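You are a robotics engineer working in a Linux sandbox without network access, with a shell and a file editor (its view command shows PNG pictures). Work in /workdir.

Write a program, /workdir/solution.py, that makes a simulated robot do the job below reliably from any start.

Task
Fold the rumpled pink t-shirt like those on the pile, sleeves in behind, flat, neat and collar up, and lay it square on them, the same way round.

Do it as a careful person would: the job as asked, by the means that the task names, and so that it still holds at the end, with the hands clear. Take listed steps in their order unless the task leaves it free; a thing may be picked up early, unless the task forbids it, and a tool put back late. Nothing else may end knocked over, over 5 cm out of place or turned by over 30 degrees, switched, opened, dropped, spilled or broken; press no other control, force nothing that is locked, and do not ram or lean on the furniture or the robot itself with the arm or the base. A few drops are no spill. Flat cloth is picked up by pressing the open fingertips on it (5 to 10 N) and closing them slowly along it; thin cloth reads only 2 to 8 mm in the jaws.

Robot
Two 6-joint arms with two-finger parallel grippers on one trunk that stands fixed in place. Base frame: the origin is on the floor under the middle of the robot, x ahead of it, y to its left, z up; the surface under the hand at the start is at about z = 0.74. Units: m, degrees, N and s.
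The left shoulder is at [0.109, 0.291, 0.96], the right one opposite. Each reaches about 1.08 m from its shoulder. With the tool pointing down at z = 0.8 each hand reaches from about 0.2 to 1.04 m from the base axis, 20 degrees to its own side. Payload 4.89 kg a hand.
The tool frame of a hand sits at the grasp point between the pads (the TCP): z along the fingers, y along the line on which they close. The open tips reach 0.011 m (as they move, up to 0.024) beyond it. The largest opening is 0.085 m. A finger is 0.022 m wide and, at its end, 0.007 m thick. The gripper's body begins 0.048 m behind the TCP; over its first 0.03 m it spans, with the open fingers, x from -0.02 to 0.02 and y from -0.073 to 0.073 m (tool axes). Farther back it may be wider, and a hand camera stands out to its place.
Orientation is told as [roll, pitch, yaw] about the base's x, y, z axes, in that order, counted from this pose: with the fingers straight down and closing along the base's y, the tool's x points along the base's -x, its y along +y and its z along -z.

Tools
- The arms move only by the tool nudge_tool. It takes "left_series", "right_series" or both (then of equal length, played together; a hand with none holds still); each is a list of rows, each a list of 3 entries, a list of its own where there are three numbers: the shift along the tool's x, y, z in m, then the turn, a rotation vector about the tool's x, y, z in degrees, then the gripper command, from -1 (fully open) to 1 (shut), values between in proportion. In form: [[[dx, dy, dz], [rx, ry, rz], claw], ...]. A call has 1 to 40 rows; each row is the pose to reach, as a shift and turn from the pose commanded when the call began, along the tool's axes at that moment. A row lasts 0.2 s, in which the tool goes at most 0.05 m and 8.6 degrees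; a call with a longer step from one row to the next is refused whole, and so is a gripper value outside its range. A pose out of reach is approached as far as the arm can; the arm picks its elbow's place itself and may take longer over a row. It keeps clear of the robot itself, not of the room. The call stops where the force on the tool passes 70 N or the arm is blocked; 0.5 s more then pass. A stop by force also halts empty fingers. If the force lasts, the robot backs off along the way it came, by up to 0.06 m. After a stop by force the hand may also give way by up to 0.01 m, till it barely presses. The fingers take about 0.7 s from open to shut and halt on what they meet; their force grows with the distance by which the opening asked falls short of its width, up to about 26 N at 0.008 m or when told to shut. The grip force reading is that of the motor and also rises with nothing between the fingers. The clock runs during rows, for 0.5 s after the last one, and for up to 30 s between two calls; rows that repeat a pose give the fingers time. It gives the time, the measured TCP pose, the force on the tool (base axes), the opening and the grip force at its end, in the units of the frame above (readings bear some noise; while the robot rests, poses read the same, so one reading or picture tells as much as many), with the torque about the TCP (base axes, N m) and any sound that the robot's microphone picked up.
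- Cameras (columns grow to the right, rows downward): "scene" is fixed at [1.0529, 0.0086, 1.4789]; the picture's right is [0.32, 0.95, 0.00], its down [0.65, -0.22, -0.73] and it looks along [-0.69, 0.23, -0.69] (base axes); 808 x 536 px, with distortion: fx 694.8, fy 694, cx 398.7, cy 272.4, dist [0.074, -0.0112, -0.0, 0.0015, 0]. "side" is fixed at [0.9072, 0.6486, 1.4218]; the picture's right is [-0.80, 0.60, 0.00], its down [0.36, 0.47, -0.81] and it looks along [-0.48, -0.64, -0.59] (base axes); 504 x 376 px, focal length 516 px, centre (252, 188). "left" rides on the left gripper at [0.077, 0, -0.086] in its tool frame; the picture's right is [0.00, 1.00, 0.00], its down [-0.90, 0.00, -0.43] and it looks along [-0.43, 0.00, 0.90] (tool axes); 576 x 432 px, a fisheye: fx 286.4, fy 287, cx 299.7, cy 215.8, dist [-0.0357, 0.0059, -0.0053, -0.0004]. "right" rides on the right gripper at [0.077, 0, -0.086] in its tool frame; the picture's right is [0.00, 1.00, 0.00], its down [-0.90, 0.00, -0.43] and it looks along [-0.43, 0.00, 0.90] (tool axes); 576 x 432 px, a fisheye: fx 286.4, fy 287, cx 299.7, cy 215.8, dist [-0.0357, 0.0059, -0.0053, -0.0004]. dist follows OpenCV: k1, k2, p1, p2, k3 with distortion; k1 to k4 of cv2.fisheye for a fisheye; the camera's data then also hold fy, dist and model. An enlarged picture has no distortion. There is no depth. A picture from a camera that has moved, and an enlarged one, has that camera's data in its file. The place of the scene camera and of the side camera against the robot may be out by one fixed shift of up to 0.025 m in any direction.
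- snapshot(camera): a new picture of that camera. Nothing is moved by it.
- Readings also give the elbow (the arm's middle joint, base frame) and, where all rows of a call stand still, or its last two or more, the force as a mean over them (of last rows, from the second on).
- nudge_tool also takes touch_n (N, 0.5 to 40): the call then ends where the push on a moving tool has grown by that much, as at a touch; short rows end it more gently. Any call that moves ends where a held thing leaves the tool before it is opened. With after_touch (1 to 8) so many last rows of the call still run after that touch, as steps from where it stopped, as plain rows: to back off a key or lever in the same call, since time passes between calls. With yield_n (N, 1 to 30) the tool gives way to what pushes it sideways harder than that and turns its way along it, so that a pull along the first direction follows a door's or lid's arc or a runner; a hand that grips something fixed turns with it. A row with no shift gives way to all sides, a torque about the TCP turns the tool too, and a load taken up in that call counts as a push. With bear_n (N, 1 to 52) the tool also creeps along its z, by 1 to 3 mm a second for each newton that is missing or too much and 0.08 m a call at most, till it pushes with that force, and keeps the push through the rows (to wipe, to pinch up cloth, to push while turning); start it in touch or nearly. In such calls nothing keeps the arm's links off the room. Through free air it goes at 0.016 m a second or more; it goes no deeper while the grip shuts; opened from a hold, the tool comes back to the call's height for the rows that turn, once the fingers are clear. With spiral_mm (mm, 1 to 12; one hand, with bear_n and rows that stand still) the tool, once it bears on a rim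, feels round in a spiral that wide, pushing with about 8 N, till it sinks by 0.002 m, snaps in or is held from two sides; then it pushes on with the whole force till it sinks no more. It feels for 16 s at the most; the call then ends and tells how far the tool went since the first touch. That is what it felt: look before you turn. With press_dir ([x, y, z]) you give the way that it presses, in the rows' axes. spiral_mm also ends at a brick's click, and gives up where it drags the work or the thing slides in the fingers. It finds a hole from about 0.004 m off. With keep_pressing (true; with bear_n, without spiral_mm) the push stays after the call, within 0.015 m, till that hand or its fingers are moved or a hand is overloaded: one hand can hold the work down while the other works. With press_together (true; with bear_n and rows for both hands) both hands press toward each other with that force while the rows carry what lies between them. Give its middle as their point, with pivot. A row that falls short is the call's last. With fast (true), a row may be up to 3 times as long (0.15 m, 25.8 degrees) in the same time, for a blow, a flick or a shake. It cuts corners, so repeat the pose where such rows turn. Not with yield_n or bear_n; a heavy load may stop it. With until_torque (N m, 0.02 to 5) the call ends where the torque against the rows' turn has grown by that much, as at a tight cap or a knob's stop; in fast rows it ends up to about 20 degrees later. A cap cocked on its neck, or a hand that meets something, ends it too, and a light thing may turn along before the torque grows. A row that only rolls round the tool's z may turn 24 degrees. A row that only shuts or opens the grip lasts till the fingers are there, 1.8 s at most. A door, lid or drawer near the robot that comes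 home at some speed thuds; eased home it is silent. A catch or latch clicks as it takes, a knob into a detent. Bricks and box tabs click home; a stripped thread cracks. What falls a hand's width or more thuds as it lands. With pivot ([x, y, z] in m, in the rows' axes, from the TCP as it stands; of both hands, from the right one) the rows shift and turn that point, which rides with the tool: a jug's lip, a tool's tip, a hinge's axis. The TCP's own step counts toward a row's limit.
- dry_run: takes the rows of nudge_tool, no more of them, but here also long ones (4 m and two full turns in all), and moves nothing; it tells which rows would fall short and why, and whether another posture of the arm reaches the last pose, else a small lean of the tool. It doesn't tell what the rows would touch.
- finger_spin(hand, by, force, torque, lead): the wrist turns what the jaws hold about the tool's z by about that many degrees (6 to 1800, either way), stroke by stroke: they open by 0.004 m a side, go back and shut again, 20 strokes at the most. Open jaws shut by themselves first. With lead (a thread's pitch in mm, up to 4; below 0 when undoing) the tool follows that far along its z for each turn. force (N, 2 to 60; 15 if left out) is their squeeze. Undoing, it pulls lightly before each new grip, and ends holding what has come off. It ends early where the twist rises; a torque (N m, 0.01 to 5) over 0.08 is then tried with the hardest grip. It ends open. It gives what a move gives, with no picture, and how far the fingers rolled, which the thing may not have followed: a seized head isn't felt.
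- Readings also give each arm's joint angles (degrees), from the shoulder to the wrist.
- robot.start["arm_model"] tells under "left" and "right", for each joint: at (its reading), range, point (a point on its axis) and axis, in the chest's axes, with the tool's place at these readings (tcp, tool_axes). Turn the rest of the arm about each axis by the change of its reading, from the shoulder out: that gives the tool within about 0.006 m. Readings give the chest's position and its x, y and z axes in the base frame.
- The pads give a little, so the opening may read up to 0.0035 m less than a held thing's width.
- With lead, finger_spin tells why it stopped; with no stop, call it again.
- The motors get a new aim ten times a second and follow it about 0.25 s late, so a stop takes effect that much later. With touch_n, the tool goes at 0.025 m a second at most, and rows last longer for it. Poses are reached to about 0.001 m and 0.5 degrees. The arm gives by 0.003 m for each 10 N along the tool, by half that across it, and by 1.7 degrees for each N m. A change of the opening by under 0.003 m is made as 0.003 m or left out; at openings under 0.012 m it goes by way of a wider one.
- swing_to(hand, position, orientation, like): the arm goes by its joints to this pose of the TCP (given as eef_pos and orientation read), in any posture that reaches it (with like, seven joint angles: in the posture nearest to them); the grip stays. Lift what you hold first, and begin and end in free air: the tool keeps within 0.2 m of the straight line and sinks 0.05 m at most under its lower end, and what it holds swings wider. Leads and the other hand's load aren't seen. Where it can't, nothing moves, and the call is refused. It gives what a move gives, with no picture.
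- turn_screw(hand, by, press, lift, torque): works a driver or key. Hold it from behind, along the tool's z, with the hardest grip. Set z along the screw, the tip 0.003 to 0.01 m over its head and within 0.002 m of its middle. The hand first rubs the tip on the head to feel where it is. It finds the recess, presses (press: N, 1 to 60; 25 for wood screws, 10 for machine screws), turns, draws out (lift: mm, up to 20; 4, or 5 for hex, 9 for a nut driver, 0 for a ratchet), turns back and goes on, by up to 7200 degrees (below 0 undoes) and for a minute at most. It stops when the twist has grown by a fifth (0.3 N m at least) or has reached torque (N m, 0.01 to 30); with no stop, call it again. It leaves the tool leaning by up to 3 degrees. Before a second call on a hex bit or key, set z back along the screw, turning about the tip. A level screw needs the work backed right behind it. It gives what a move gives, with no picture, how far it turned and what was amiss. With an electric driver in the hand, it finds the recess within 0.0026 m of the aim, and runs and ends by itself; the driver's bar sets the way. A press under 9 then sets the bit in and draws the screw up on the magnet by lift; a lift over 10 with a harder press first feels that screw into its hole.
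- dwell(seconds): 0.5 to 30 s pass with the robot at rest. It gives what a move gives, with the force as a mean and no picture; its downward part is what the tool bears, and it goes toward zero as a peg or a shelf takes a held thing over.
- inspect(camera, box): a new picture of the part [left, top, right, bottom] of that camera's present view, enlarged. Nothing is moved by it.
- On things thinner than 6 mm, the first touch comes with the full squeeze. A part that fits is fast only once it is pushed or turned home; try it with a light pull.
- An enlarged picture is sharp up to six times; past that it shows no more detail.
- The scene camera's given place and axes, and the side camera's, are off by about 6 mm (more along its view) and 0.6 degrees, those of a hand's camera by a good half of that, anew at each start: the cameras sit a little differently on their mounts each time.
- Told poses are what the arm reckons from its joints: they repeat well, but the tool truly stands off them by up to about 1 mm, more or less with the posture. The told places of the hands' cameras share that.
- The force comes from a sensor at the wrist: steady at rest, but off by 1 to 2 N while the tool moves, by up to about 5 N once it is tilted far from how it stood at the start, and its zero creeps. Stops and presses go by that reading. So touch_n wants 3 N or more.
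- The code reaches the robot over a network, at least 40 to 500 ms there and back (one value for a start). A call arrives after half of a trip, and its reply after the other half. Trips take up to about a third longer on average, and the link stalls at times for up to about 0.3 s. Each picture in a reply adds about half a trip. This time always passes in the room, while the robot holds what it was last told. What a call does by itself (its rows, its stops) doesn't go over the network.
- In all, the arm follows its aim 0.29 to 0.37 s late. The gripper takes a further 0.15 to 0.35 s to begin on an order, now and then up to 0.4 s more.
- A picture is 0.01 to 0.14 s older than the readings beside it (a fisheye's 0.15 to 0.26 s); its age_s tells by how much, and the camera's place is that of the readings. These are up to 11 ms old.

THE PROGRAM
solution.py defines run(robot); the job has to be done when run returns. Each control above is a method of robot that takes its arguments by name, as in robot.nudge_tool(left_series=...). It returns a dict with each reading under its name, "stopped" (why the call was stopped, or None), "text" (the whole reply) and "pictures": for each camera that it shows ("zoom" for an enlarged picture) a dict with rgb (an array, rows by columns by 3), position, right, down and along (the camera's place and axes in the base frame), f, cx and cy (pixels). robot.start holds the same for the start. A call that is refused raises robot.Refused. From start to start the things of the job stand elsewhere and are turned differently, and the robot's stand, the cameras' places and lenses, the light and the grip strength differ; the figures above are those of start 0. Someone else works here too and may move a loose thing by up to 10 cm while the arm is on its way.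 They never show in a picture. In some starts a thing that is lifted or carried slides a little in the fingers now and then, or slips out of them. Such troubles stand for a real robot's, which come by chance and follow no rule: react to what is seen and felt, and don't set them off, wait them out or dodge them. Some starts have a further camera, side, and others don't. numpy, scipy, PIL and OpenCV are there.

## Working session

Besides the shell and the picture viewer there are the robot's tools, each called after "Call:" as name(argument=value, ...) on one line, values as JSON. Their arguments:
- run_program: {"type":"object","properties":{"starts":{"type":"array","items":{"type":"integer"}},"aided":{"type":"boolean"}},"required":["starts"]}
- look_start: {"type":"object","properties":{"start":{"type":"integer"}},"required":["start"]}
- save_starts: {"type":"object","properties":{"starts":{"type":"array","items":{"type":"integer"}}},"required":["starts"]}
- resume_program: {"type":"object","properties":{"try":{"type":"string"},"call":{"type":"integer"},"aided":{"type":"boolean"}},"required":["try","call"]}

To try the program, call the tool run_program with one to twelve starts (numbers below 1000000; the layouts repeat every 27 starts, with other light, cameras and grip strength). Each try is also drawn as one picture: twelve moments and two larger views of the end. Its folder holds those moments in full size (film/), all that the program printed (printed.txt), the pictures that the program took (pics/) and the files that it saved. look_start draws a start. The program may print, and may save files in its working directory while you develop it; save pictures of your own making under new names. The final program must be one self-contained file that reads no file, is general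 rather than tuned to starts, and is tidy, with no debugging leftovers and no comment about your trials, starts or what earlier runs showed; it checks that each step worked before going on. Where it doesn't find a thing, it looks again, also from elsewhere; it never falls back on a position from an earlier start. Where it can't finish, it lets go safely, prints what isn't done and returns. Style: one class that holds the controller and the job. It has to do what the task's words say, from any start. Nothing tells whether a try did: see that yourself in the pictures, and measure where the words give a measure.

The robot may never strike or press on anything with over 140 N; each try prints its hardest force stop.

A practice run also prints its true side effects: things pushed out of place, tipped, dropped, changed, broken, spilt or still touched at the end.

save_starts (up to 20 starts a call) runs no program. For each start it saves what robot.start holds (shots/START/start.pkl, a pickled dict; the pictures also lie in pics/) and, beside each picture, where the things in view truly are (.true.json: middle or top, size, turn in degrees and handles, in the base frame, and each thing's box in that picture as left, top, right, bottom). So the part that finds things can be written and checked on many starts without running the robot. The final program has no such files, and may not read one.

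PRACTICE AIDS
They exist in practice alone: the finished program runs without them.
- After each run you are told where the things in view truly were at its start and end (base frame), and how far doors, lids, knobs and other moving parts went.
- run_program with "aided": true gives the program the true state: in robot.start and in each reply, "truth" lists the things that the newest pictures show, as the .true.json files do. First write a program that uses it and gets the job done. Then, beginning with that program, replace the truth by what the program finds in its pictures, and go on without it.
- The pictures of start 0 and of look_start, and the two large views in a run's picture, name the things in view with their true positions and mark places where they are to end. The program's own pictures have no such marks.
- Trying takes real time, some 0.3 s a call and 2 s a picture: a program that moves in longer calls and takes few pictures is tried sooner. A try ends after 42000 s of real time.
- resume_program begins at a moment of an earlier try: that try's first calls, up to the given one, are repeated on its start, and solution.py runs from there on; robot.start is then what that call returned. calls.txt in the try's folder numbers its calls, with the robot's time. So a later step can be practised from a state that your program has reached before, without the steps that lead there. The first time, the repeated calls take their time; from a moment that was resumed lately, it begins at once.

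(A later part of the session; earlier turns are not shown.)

View /workdir/pics/m_scene.png

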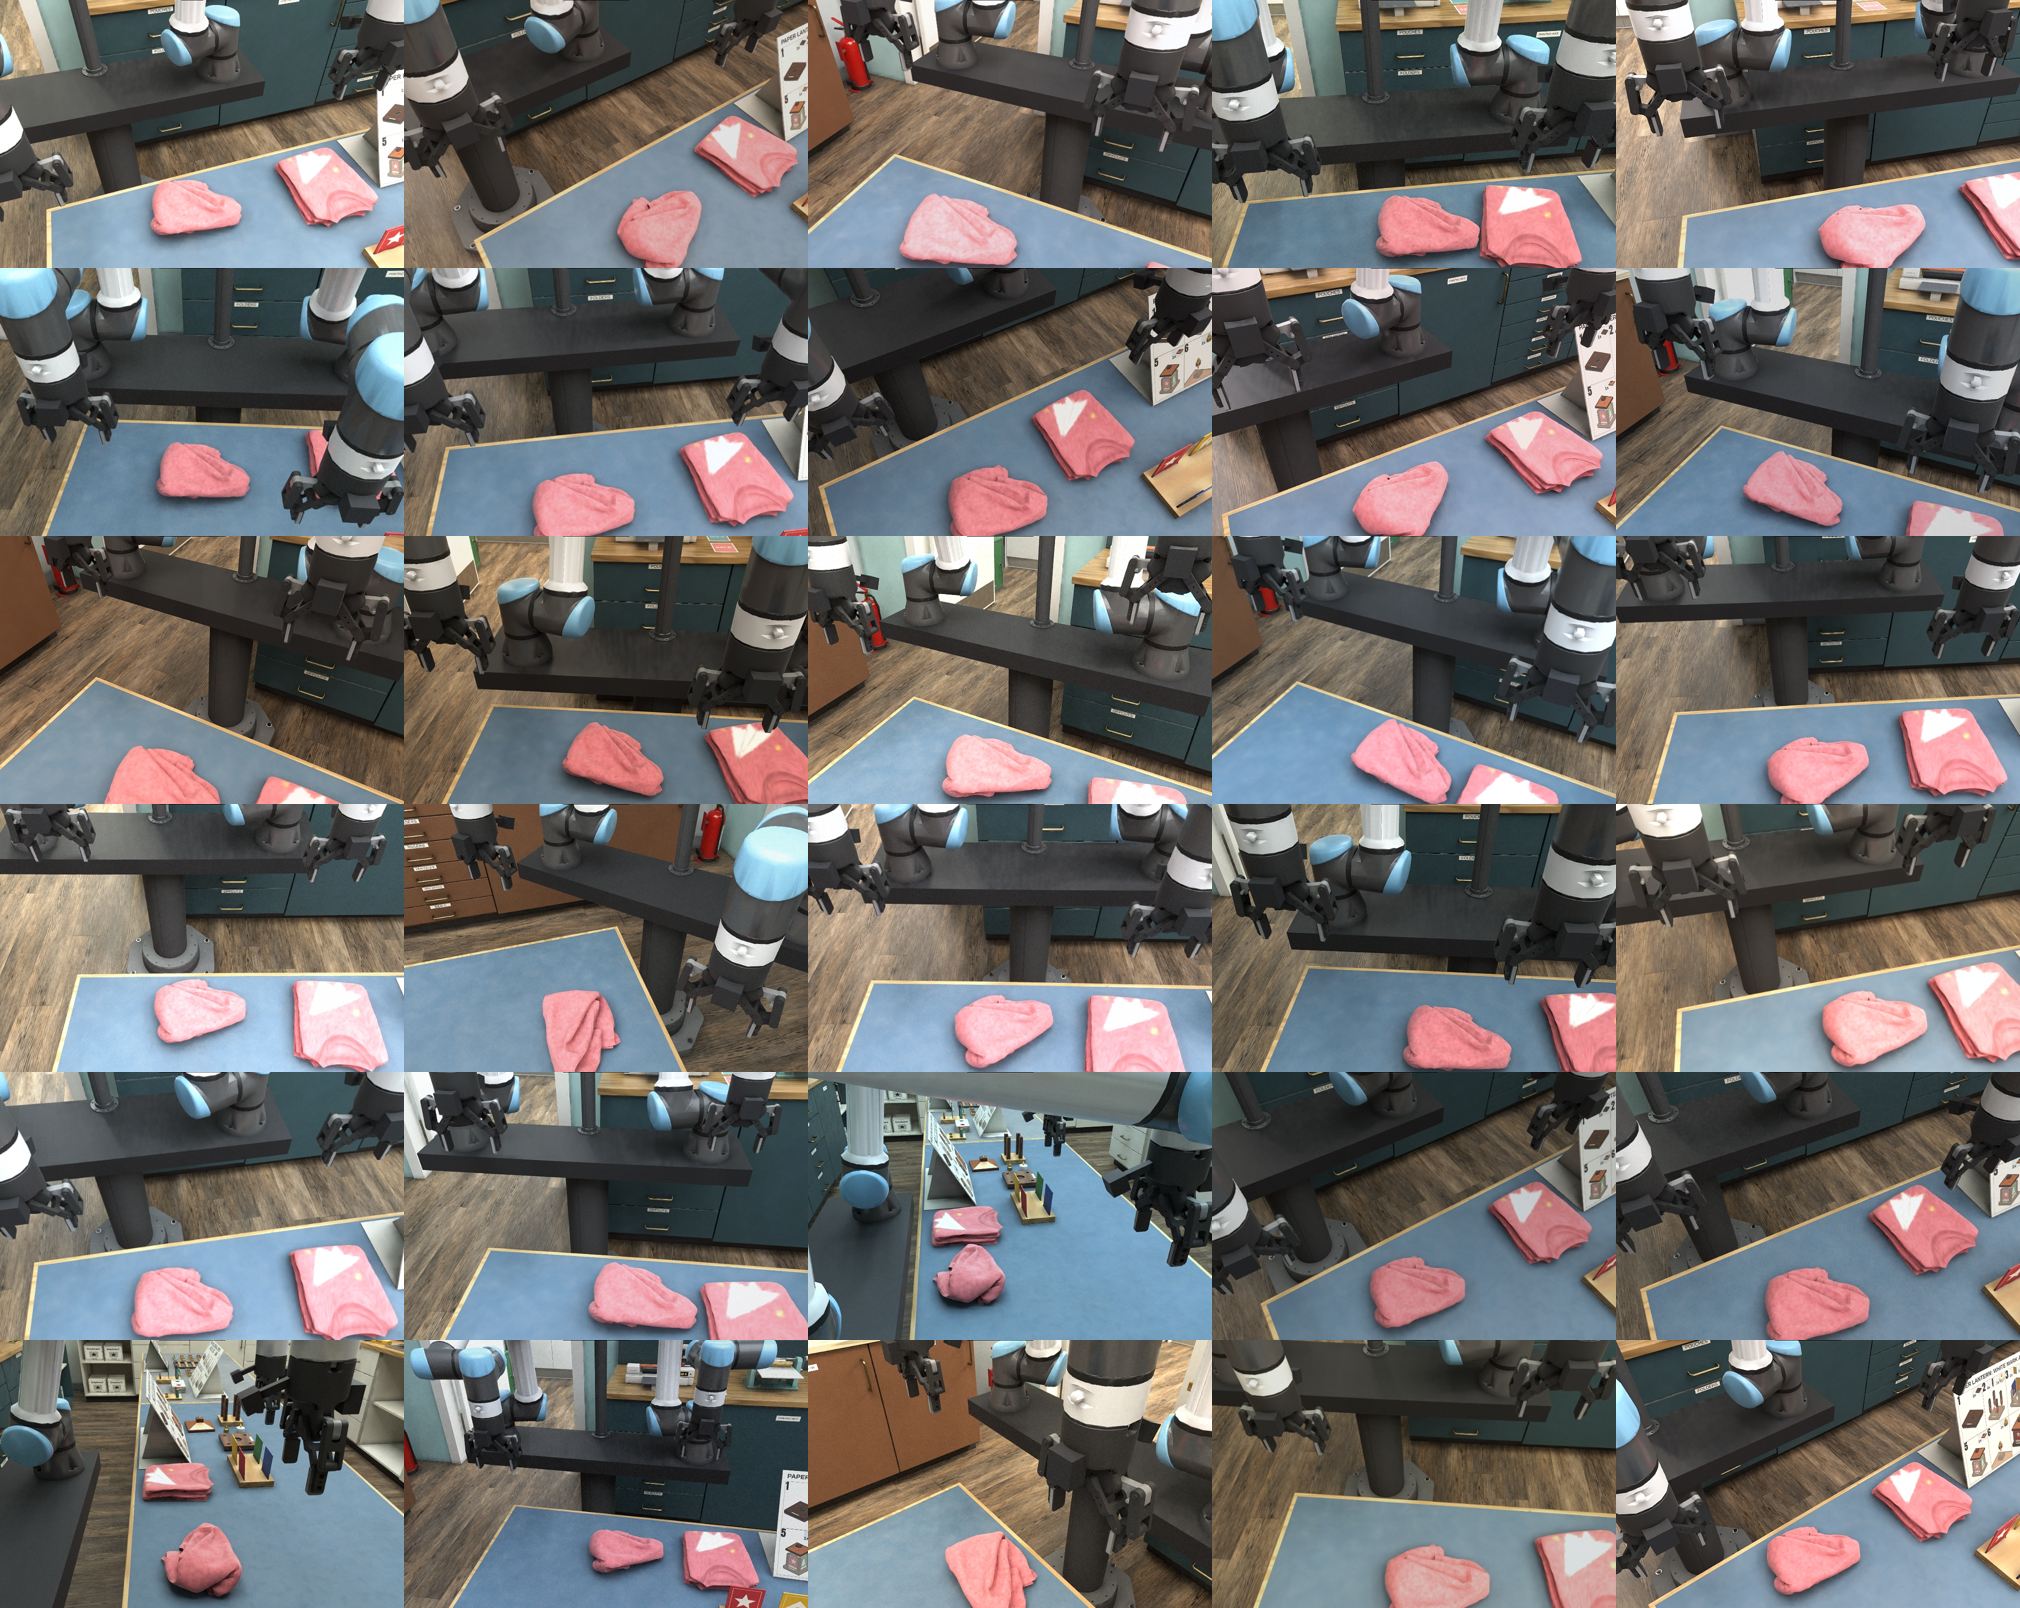

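View /workdir/pics/m_left.png

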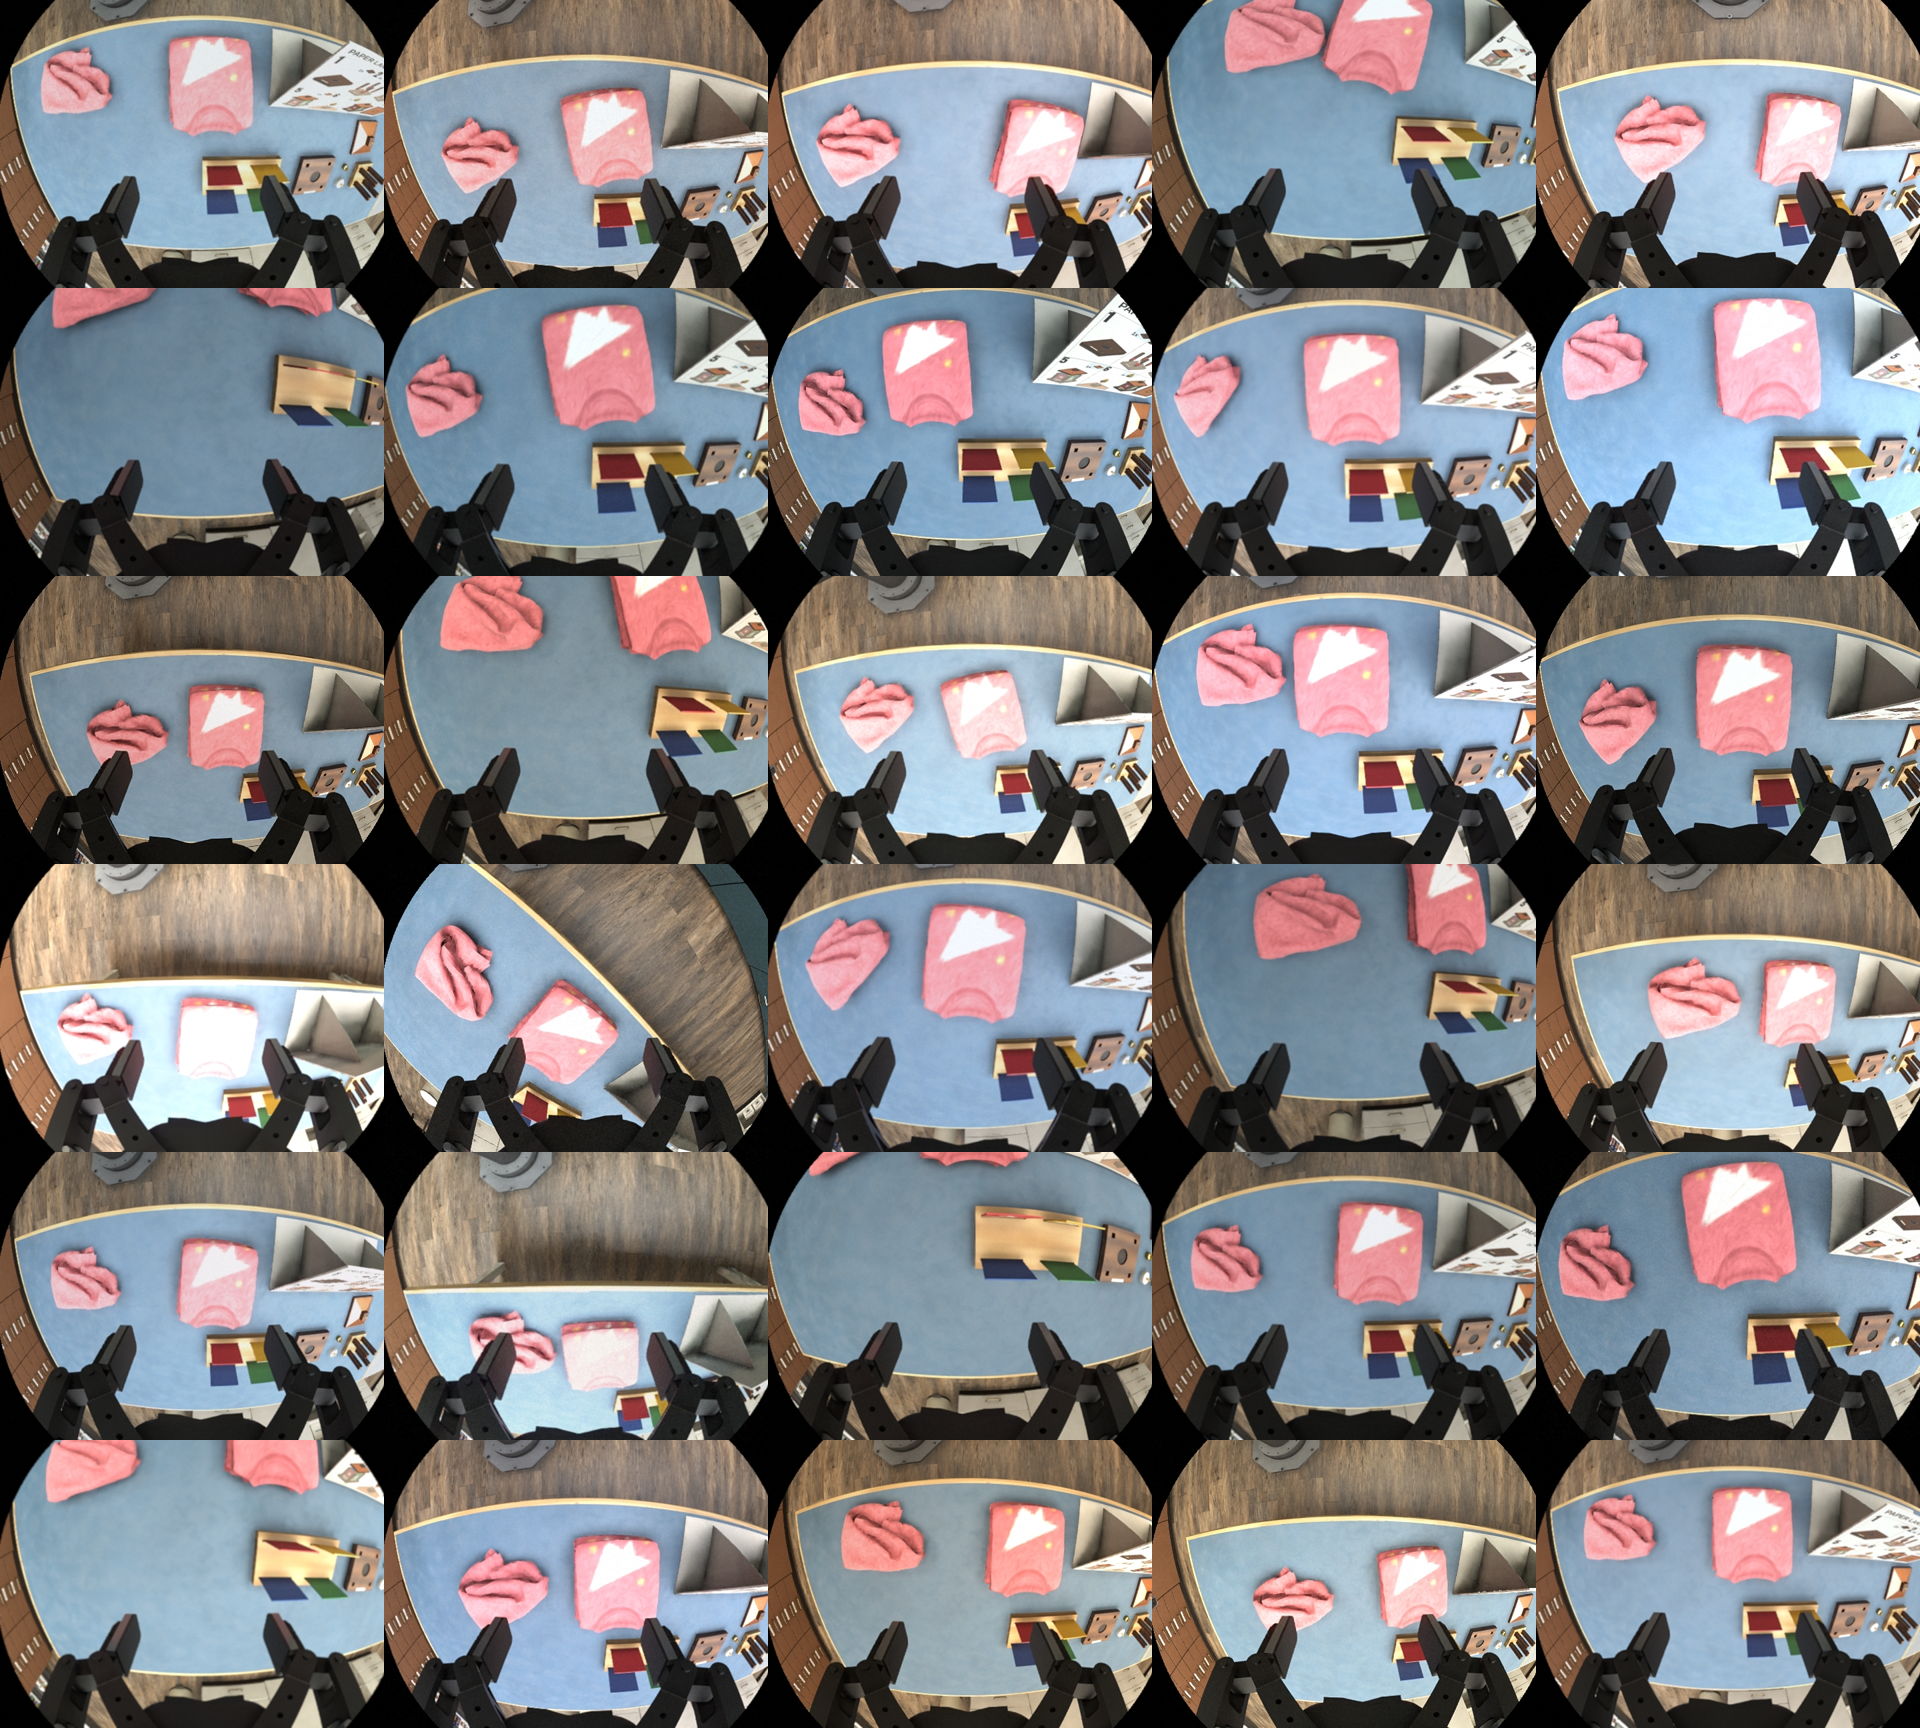

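```bash
cd /workdir; mkdir -p dev; cat > dev/geo.py <<'E'
import numpy as np, cv2
def project(pic,P):
    P=np.asarray(P,float); d=P-np.asarray(pic['position'])
    x=d@np.asarray(pic['right']); y=d@np.asarray(pic['down']); z=d@np.asarray(pic['along'])
    m=pic.get('model'); fx=pic['f']; fy=pic.get('fy',fx)
    if m=='fisheye':
        k=pic['dist']; r=np.hypot(x,y); th=np.arctan2(r,z); t2=th*th
        td=th*(1+t2*(k[0]+t2*(k[1]+t2*(k[2]+t2*k[3])))); s=td/np.maximum(r,1e-9)
        u=x*s; v=y*s; ok=th<1.25
    else:
        ok=z>0.02; zz=np.where(ok,z,1); u=x/zz; v=y/zz; r2=u*u+v*v; ok&=r2<1.0
        if 'dist' in pic:
            k1,k2,p1,p2,k3=pic['dist']; g=1+r2*(k1+r2*(k2+r2*k3))
            u,v=u*g+2*p1*u*v+p2*(r2+2*u*u), v*g+p1*(r2+2*v*v)+2*p2*u*v
    return np.where(ok,u*fx+pic['cx'],-1e3), np.where(ok,v*fy+pic['cy'],-1e3)
def top(pic,x0,x1,y0,y1,res=0.002,z=0.74):
    # rows: x decreasing (far at the top); columns: y decreasing
    xs=np.arange(x1,x0,-res); ys=np.arange(y1,y0,-res)
    X,Y=np.meshgrid(xs,ys,indexing='ij')
    u,v=project(pic,np.stack([X,Y,np.full_like(X,z)],-1))
    return cv2.remap(pic['rgb'],u.astype('f4'),v.astype('f4'),cv2.INTER_LINEAR)
E
python3 -c "
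import pickle,json,glob,numpy as np,sys
sys.path.insert(0,'dev')
from geo import *
from PIL import Image
rows=[]
for s in [0,3,16,22]:
    d=pickle.load(open(f'shots/{s}/start.pkl','rb'))
    r=[]
    for c in ['left','right','scene']:
        t=top(d['pictures'][c],0.1,1.4,-0.7,1.0,0.003)
        for x in np.arange(0.2,1.4,0.2): cv2.line(t,(0,int((1.4-x)/.003)),(12,int((1.4-x)/.003)),(255,255,0)); cv2.putText(t,'%.1f'%x,(12,int((1.4-x)/.003)),0,.4,(255,255,0))
        for y in np.arange(-0.6,1,0.2): cv2.line(t,(int((1-y)/.003),0),(int((1-y)/.003),12),(255,255,0)); cv2.putText(t,'%.1f'%y,(int((1-y)/.003),22),0,.4,(255,255,0))
        r.append(t)
    rows.append(np.hstack(r))
Image.fromarray(np.vstack(rows)).save('pics/top.png')
for s in range(27):
    t=[t for f in glob.glob(f'shots/{s}/pics/*.true.json') for t in json.load(open(f))['things'] if t['name']=='pink t-shirt'][0]
    c=np.array(t['centre']); n=np.array(t['neck'])-c
    print(s,round(np.degrees(np.arctan2(n[1],n[0]))),np.round(np.linalg.norm(np.array(t['own_corners'])-c,axis=1),3))
"
```

```text
0 42 [0.047 0.079 0.055 0.045]
1 75 [0.046 0.08  0.055 0.045]
2 72 [0.046 0.079 0.055 0.045]
3 51 [0.047 0.079 0.055 0.044]
4 81 [0.046 0.079 0.055 0.045]
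5 54 [0.047 0.08  0.055 0.045]
6 61 [0.047 0.079 0.055 0.045]
7 39 [0.046 0.079 0.055 0.045]
8 87 [0.046 0.079 0.056 0.045]
9 52 [0.047 0.079 0.056 0.044]
10 71 [0.047 0.08  0.056 0.044]
11 38 [0.047 0.079 0.056 0.045]
12 84 [0.046 0.079 0.055 0.045]
13 48 [0.046 0.079 0.056 0.045]
14 84 [0.046 0.079 0.055 0.045]
15 70 [0.046 0.079 0.055 0.045]
16 2 [0.047 0.08  0.056 0.044]
17 86 [0.046 0.079 0.056 0.045]
18 56 [0.047 0.079 0.055 0.045]
19 63 [0.047 0.079 0.055 0.045]
20 46 [0.047 0.079 0.055 0.045]
21 52 [0.046 0.079 0.055 0.045]
22 60 [0.047 0.079 0.054 0.045]
23 41 [0.047 0.079 0.055 0.045]
24 39 [0.046 0.079 0.055 0.045]
25 54 [0.047 0.08  0.056 0.044]
26 79 [0.047 0.079 0.055 0.044]
```

View /workdir/pics/top.png

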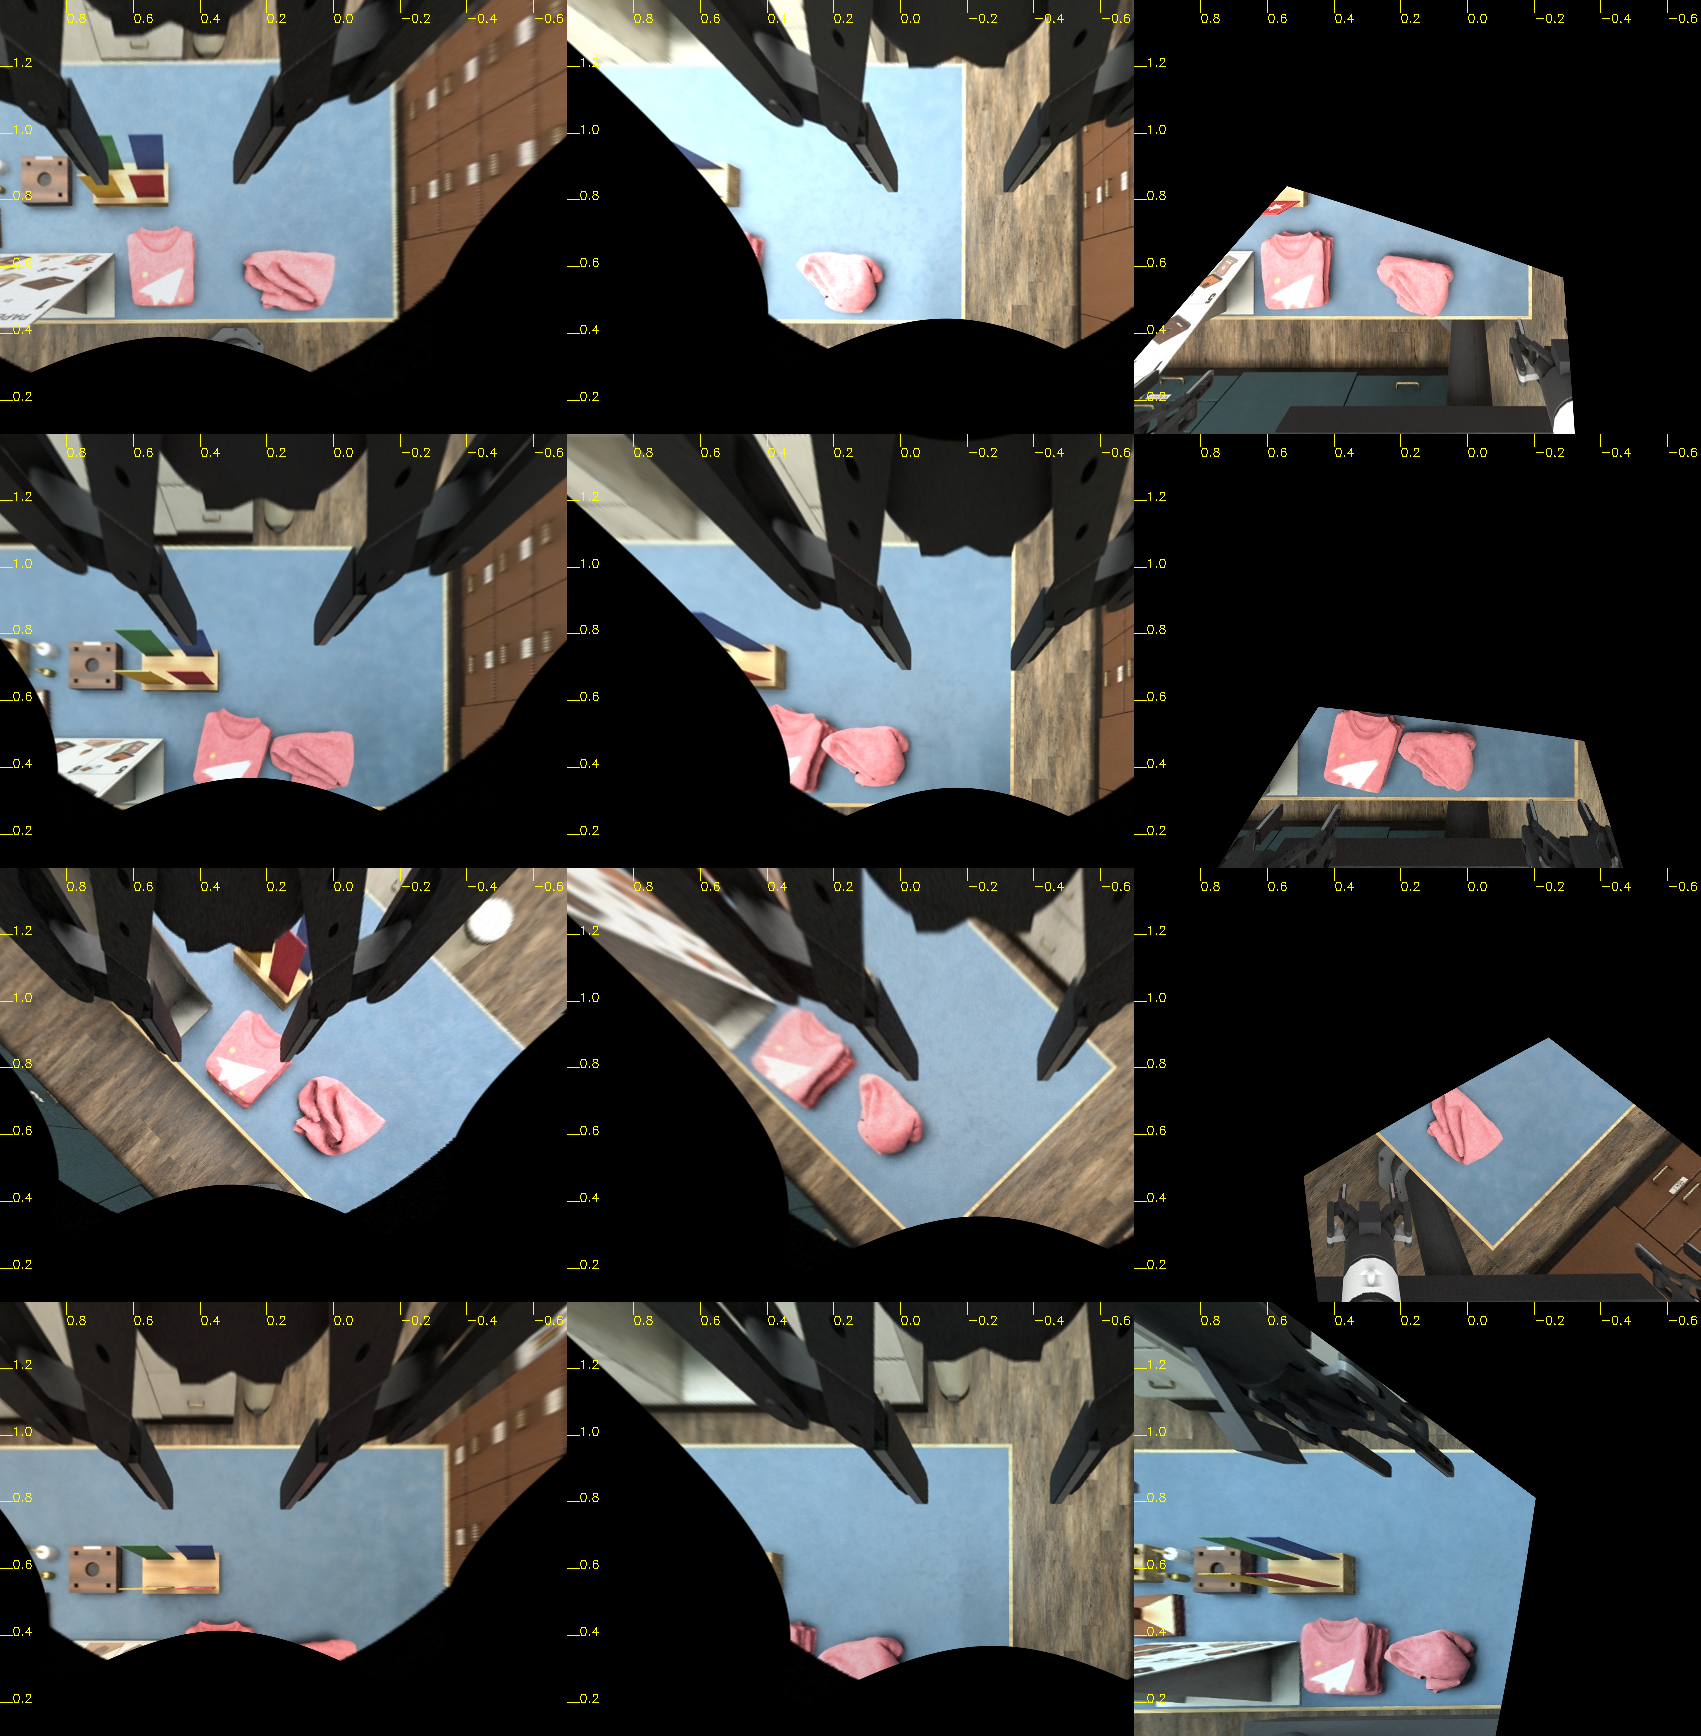

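```bash
cd /workdir; which gcc g++ cc clang; python3 -c "import matplotlib" ; python3 -c "import numba"; cat > dev/lib.py <<'E'
import time
import numpy as np
import cv2
from scipy.spatial.transform import Rotation as Rot

DOWN = np.diag([-1.0, 1.0, -1.0])
HANDS = ("left", "right")

def rpy(roll=0, pitch=0, yaw=0):
    return Rot.from_euler("xyz", [roll, pitch, yaw], degrees=True).as_matrix() @ DOWN

class Bot:
    def __init__(self, robot):
        self.robot = robot
        self.r = robot.start
        self.claw = {h: (-1.0 if self.r[h + "_grip_width"] > 0.08 else 1.0 if self.r[h + "_grip_width"] < 0.012 else 1 - self.r[h + "_grip_width"] / 0.0425) for h in HANDS}
        self.t0 = time.time()
    def pos(self, h): return np.array(self.r[h + "_eef_pos"], float)
    def rot(self, h): return rpy(*self.r[h + "_orientation"])
    def log(self, tag=""):
        r = self.r
        s = "%-10s t=%.1f real=%.0f " % (tag, r["clock"], time.time() - self.t0)
        for h in HANDS:
            s += "| %s %s %s F%s w%.4f g%.0f " % (h[0], r[h + "_eef_pos"], r[h + "_orientation"], r[h + "_force"], r[h + "_grip_width"], r[h + "_grasp_force"])
        print(s, r["stopped"] or "", flush=True)
    def play(self, paths, tag="", **kw):
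        n = max(len(p) for p in paths.values())
        for i in range(0, n, 40):
            args = {}
            for h, path in paths.items():
                p0, R0 = self.pos(h), self.rot(h)
                rows = []
                for p, R, c in (path + [path[-1]] * (n - len(path)))[i:i + 40]:
                    rows.append([(R0.T @ (p - p0)).tolist(), Rot.from_matrix(R0.T @ R).as_rotvec(degrees=True).tolist(), float(c)])
                args[h + "_series"] = rows
                self.claw[h] = rows[-1][2]
            self.r = self.robot.nudge_tool(**args, **kw)
            self.log(tag)
            if self.r["stopped"]: break
        return self.r
    def go(self, left=None, right=None, step=0.045, tag="", rows=None, **kw):
        """Each hand: list of waypoints (pos, rot, claw[, rows]); None keeps."""
        ways = {h: w for h, w in zip(HANDS, (left, right)) if w is not None}
        ways = {h: (w if isinstance(w, list) else [w]) for h, w in ways.items()}
        cur = {h: (self.pos(h), self.rot(h), self.claw[h]) for h in ways}
        paths = {h: [] for h in ways}
        for k in range(max(len(w) for w in ways.values())):
            nxt, n = {}, 1
            for h, w in ways.items():
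                t = w[k] if k < len(w) else (None, None, None)
                t = tuple(t) + (None,) * (4 - len(t))
                p = cur[h][0] if t[0] is None else np.array(t[0], float)
                R = cur[h][1] if t[1] is None else t[1]
                c = cur[h][2] if t[2] is None else t[2]
                rv = Rot.from_matrix(cur[h][1].T @ R).as_rotvec()
                nxt[h] = (p, R, c, rv)
                n = max(n, t[3] or 1, int(np.ceil(np.linalg.norm(p - cur[h][0]) / step)), int(np.ceil(np.degrees(np.linalg.norm(rv)) / (8.0 if not kw.get('fast') else 24))))
            for h in ways:
                p0, R0, c0 = cur[h]; p, R, c, rv = nxt[h]
                for i in range(1, n + 1):
                    s = i / n
                    paths[h].append((p0 + s * (p - p0), R0 @ Rot.from_rotvec(s * rv).as_matrix(), c0 + s * (c - c0)))
                cur[h] = (p, R, c)
        return self.play(paths, tag, **kw)
    def snap(self, cam):
        return self.robot.snapshot(camera=cam)["pictures"][cam]
    def zoom(self, cam, box):
        return self.robot.inspect(camera=cam, box=box)["pictures"]["zoom"]
    def truth(self):
        for t in self.r.get("truth", []) if isinstance(self.r.get("truth", []), list) else self.r["truth"]["things"]:
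            if t["name"] == "pink t-shirt": print("   truth", t)
E
cat > dev/e1.py <<'E'
def run(robot):
    b = Bot(robot)
    print(robot.start.get("truth"))
    b.go(right=([0.55, 0.15, 1.0], rpy(0, 15, 0), -1), left=([0.55, 0.5, 1.05], rpy(0, 15, 0), -1), tag="look")
    print(list(b.r), list(b.r["pictures"]), b.r["text"])
    t = time.time(); p = b.snap("right"); print("snap", time.time() - t)
    t = time.time(); p = b.zoom("right", [170, 40, 430, 260]); print("zoom", time.time() - t, {k: (v if k != "rgb" else v.shape) for k, v in p.items()})
    p = b.zoom("left", [170, 40, 430, 260])
    b.go(right=([0.562, 0.148, 0.83], rpy(0, 0, 0), -0.3), tag="above")
    b.go(right=([0.562, 0.148, 0.75], None, None), step=0.01, touch_n=5, tag="touch")
    print(b.r["text"])
    b.go(right=(None, None, 1, 8), bear_n=6, tag="pinch")
    print(b.r["text"])
    b.go(right=([0.7, 0.1, 1.25], None, None), left=([0.7, 0.55, 1.05], rpy(-70, 0, 0) @ Rot.from_euler("z", 90, degrees=True).as_matrix(), None), tag="lift")
    b.truth()
    b.snap("left"); b.snap("scene"); b.snap("side")
E
cat dev/lib.py dev/e1.py > solution.py
```

```text
which: no gcc in (/usr/local/sbin:/usr/local/bin:/usr/sbin:/usr/bin:/sbin:/bin)
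which: no g++ in (/usr/local/sbin:/usr/local/bin:/usr/sbin:/usr/bin:/sbin:/bin)
which: no cc in (/usr/local/sbin:/usr/local/bin:/usr/sbin:/usr/bin:/sbin:/bin)
which: no clang in (/usr/local/sbin:/usr/local/bin:/usr/sbin:/usr/bin:/sbin:/bin)
Traceback (most recent call last):
  File "<string>", line 1, in <module>
    import matplotlib
ModuleNotFoundError: No module named 'matplotlib'
Traceback (most recent call last):
  File "<string>", line 1, in <module>
    import numba
ModuleNotFoundError: No module named 'numba'
```

Call:
run_program(starts=[0], aided=true)

```text
start 0: the program ran to its end; ended at 21 s after 11 calls; force stops 0; side effects: printed tee is still touched; picture: runs/003_start0/film.png
truly, at the start (base frame, m): pink t-shirt middle [0.562, 0.148, 0.77], its own corners (two of the hem, then the upper outer ends) [[0.533, 0.171, 0.741], [0.562, 0.222, 0.742], [0.531, 0.193, 0.763], [0.594, 0.137, 0.741]], the middle of its top edge [0.615, 0.196, 0.742], 21% lying open; folded pink t-shirt middle [0.6, 0.517, 0.771], turned -88.0 degrees; folded pink t-shirt middle [0.599, 0.509, 0.75], turned -91.0 degrees; star pane middle [0.797, 0.547, 0.798], turned 90.0 degrees; house pane middle [0.797, 0.663, 0.798], turned 90.0 degrees; moon pane middle [0.883, 0.547, 0.798], turned 90.0 degrees; pane rack middle [0.84, 0.605, 0.751], turned 90.0 degrees; tree pane middle [0.883, 0.663, 0.798], turned 90.0 degrees
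truly, at the end (base frame, m): pink t-shirt middle [0.671, 0.109, 1.032], its own corners (two of the hem, then the upper outer ends) [[0.63, 0.108, 0.865], [0.652, 0.151, 0.905], [0.632, 0.136, 1.054], [0.691, 0.106, 0.945]], the middle of its top edge [0.722, 0.118, 1.039], 13% lying open; star pane middle [0.797, 0.547, 0.798], turned 90.0 degrees; folded pink t-shirt middle [0.6, 0.517, 0.771], turned -88.0 degrees; house pane middle [0.797, 0.663, 0.798], turned 90.0 degrees; folded pink t-shirt middle [0.599, 0.509, 0.75], turned -91.0 degrees; moon pane middle [0.883, 0.547, 0.798], turned 90.0 degrees; pane rack middle [0.84, 0.605, 0.751], turned 90.0 degrees; tree pane middle [0.883, 0.663, 0.798], turned 90.0 degrees; leaflet middle [0.546, 0.87, 0.873], turned 90.0 degrees
line, as far along as the tool got
clock: 8.1
left_eef_pos: [0.5497, 0.5002, 1.0501]
left_orientation: [0.0, 15.0, 0.1]
left_force: [-0.9, 0.2, -0.6]
left_torque: [-0.03, -0.1, 0.0]
left_grip_width: 0.0851
left_grasp_force: 0.1
left_joint angles: [-22.1, 8.1, 0.0, 92.6, 86.7, 95.6, -21.4]
left_elbow: [0.1181, 0.4361, 1.381]
right_eef_pos: [0.5629, 0.1483, 0.7782]
right_orientation: [0.1, 0.2, -0.1]
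right_force: [-0.2, -0.8, 4.1]
right_torque: [0.04, 0.0, 0.0]
right_grip_width: 0.0561
right_grasp_force: 0.8
right_joint angles: [38.3, 49.1, 0.0, 74.7, 123.7, 89.8, 38.3]
right_elbow: [0.308, -0.216, 1.238]
right joints allow a turn about the tool's z of: [130.0, -210.0]
chest position: [-0.0001, 0.0001, 0.9601]
chest axes: [[1.0, 0.0, 0.0001], [0.0, 1.0, 0.0], [-0.0001, 0.0, 1.0]]
stopped in row 8 (right hand): the force on the tool changed by as much as was asked; the commanded pose now lies on the row's line, as far along as the tool got
pinch      t=16.7 real=333 | l [0.5496, 0.5001, 1.0501] [0.0, 15.0, 0.1] F[-0.6, 0.1, -0.4] w0.0851 g0 | r [0.5626, 0.1487, 0.7782] [0.4, 0.0, 0.1] F[0.6, 0.2, 6.1] w0.0089 g14  
clock: 16.7
left_eef_pos: [0.5496, 0.5001, 1.0501]
left_orientation: [0.0, 15.0, 0.1]
left_force: [-0.6, 0.1, -0.4]
left_mean force: [-0.64, 0.29, -0.64]
left_torque: [-0.02, -0.06, 0.0]
left_grip_width: 0.0851
left_grasp_force: 0.1
left_joint angles: [-22.1, 8.1, 0.0, 92.6, 86.7, 95.6, -21.4]
left_elbow: [0.1181, 0.4361, 1.381]
right_eef_pos: [0.5626, 0.1487, 0.7782]
right_orientation: [0.4, 0.0, 0.1]
right_force: [0.6, 0.2, 6.1]
right_mean force: [0.52, -0.01, 6.14]
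right_torque: [-0.01, 0.07, 0.02]
right_grip_width: 0.0089
right_grasp_force: 13.5
right_joint angles: [38.2, 49.0, 0.0, 75.0, 124.2, 89.6, 38.2]
right_elbow: [0.3079, -0.2158, 1.2389]
right joints allow a turn about the tool's z of: [130.0, -210.0]
chest position: [-0.0002, 0.0001, 0.9601]
chest axes: [[1.0, 0.0, 0.0001], [0.0, 1.0, 0.0], [-0.0001, 0.0, 1.0]]
lift       t=20.1 real=407 | l [0.6706, 0.5401, 1.0501] [-19.2, -53.6, -58.4] F[-0.2, -0.4, -0.9] w0.0851 g0 | r [0.6703, 0.1109, 1.1452] [0.4, 0.0, 0.1] F[0.0, -0.5, -0.4] w0.0076 g10  
   truth {'name': 'pink t-shirt', 'centre': [0.672, 0.109, 1.032], 'corners': [[0.747, 0.169, 1.008], [0.577, 0.163, 0.926], [0.558, 0.131, 0.915], [0.705, 0.033, 1.032]], 'top_z': 1.148, 'own_corners': [[0.632, 0.109, 0.865], [0.653, 0.149, 0.904], [0.632, 0.136, 1.054], [0.692, 0.104, 0.945]], 'lies_open': 0.13, 'neck': [0.723, 0.117, 1.039]}
```

```bash
cd /workdir; ls runs/003_start0 runs/003_start0/*/; cut -c1-400 runs/003_start0/printed.txt | head -50; cat runs/003_start0/calls.txt | cut -c1-200
```

```text
runs/003_start0:
calls.txt
film
film.png
pics
printed.txt
solution.py

runs/003_start0/film/:
00_0s.png
01_0s.png
02_8s.png
03_8s.png
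04_8s.png
05_17s.png
06_17s.png
07_21s.png
08_21s.png
09_21s.png
10_21s.png
11_21s.png

runs/003_start0/pics/:
000_left.json
000_left.png
000_right.json
000_right.png
000_scene.json
000_scene.png
000_side.json
000_side.png
002_right.json
002_right.png
003_zoom.json
003_zoom.png
004_zoom.json
004_zoom.png
011_left.json
011_left.png
012_scene.json
012_scene.png
013_side.json
013_side.png
[{'name': 'pink t-shirt', 'centre': [0.562, 0.148, 0.77], 'corners': [[0.633, 0.255, 0.758], [0.474, 0.213, 0.742], [0.478, 0.095, 0.775], [0.618, 0.065, 0.789]], 'top_z': 0.818, 'own_corners': [[0.533, 0.171, 0.741], [0.562, 0.222, 0.742], [0.531, 0.193, 0.763], [0.594, 0.137, 0.741]], 'lies_open': 0.21, 'neck': [0.615, 0.196, 0.742]}, {'name': 'folded pink t-shirt', 'centre': [0.6, 0.517, 0.771]
look       t=2.2 real=4 | l [0.5497, 0.5002, 1.05] [0.0, 15.0, 0.1] F[-0.2, 0.4, -0.5] w0.0851 g0 | r [0.5492, 0.1508, 1.0] [-0.2, 14.9, 0.0] F[0.5, 0.3, 0.6] w0.0851 g0  
['stopped', 'text', 'clock', 'left_eef_pos', 'left_orientation', 'left_force', 'left_torque', 'left_grip_width', 'left_grasp_force', 'left_joint angles', 'left_elbow', 'right_eef_pos', 'right_orientation', 'right_force', 'right_torque', 'right_grip_width', 'right_grasp_force', 'right_joint angles', 'right_elbow', "left joints allow a turn about the tool's z of", "right joints allow a turn about th
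left_eef_pos: [0.5497, 0.5002, 1.05]
left_orientation: [0.0, 15.0, 0.1]
left_force: [-0.2, 0.4, -0.5]
left_torque: [-0.05, 0.01, 0.0]
left_grip_width: 0.0851
left_grasp_force: 0.0
left_joint angles: [-22.1, 8.1, 0.0, 92.6, 86.7, 95.5, -21.4]
left_elbow: [0.1181, 0.4361, 1.381]
right_eef_pos: [0.5492, 0.1508, 1.0]
right_orientation: [-0.2, 14.9, 0.0]
right_force: [0.5, 0.3, 0.6]
right_torque: [-0.03, 0.02, 0.03]
right_grip_width: 0.0851
right_grasp_force: 0.1
right_joint angles: [36.3, 43.6, 0.0, 48.2, 79.7, 81.4, 35.4]
right_elbow: [0.292, -0.2411, 1.268]
left joints allow a turn about the tool's z of: [150.0, -190.0]
right joints allow a turn about the tool's z of: [140.0, -210.0]
chest position: [-0.0001, 0.0002, 0.9601]
chest axes: [[1.0, 0.0001, 0.0], [-0.0001, 1.0, 0.0], [0.0, 0.0, 1.0]]
snap 1.9602434635162354
zoom 1.7588763236999512 {'position': array([0.4983, 0.1502, 1.1036]), 'right': array([1.e-04, 1.e+00, 3.e-04]), 'down': array([ 9.834e-01, -2.000e-04,  1.812e-01]), 'along': array([ 1.812e-01,  3.000e-04, -9.834e-01]), 'f': 490.5, 'cx': 287.0, 'cy': 440.9, 'age_s': 0.209, 'rgb': (576, 576, 3)}
above      t=4.7 real=17 | l [0.5498, 0.5002, 1.05] [0.0, 15.0, 0.1] F[-0.7, 0.2, -1.0] w0.0851 g0 | r [0.5623, 0.1476, 0.8301] [0.2, 0.1, 0.0] F[-0.1, 0.5, 0.9] w0.0554 g0  
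touch      t=8.1 real=77 | l [0.5497, 0.5002, 1.0501] [0.0, 15.0, 0.1] F[-0.9, 0.2, -0.6] w0.0851 g0 | r [0.5629, 0.1483, 0.7782] [0.1, 0.2, -0.1] F[-0.2, -0.8, 4.1] w0.0561 g1  stopped in row 8 (right hand): the force on the tool changed by as much as was asked; the commanded pose now lies on the row's line, as far along as the tool got
clock: 8.1
left_eef_pos: [0.5497, 0.5002, 1.0501]
left_orientation: [0.0, 15.0, 0.1]
left_force: [-0.9, 0.2, -0.6]
left_torque: [-0.03, -0.1, 0.0]
left_grip_width: 0.0851
left_grasp_force: 0.1
left_joint angles: [-22.1, 8.1, 0.0, 92.6, 86.7, 95.6, -21.4]
left_elbow: [0.1181, 0.4361, 1.381]
right_eef_pos: [0.5629, 0.1483, 0.7782]
right_orientation: [0.1, 0.2, -0.1]
right_force: [-0.2, -0.8, 4.1]
right_torque: [0.04, 0.0, 0.0]
right_grip_width: 0.0561
right_grasp_force: 0.8
right_joint angles: [38.3, 49.1, 0.0, 74.7, 123.7, 89.8, 38.3]
right_elbow: [0.308, -0.216, 1.238]
right joints allow a turn about the tool's z of: [130.0, -210.0]
chest position: [-0.0001, 0.0001, 0.9601]
chest axes: [[1.0, 0.0, 0.0001], [0.0, 1.0, 0.0], [-0.0001, 0.0, 1.0]]
stopped in row 8 (right hand): the force on the tool changed by as much as was asked; the commanded pose now lies on the row's line, as far along as the tool got
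pinch      t=16.7 real=333 | l [0.5496, 0.5001, 1.0501] [0.0, 15.0, 0.1] F[-0.6, 0.1, -0.4] w0.0851 g0 | r [0.5626, 0.1487, 0.7782] [0.4, 0.0, 0.1] F[0.6, 0.2, 6.1] w0.0089 g14  
clock: 16.7
1 2.2 s nudge_tool
2 2.4 s snapshot
3 2.6 s inspect
4 2.9 s inspect
5 4.7 s nudge_tool
6 8.1 s nudge_tool
7 16.7 s nudge_tool
8 20.1 s nudge_tool
9 20.2 s snapshot
10 20.5 s snapshot
11 20.8 s snapshot
```

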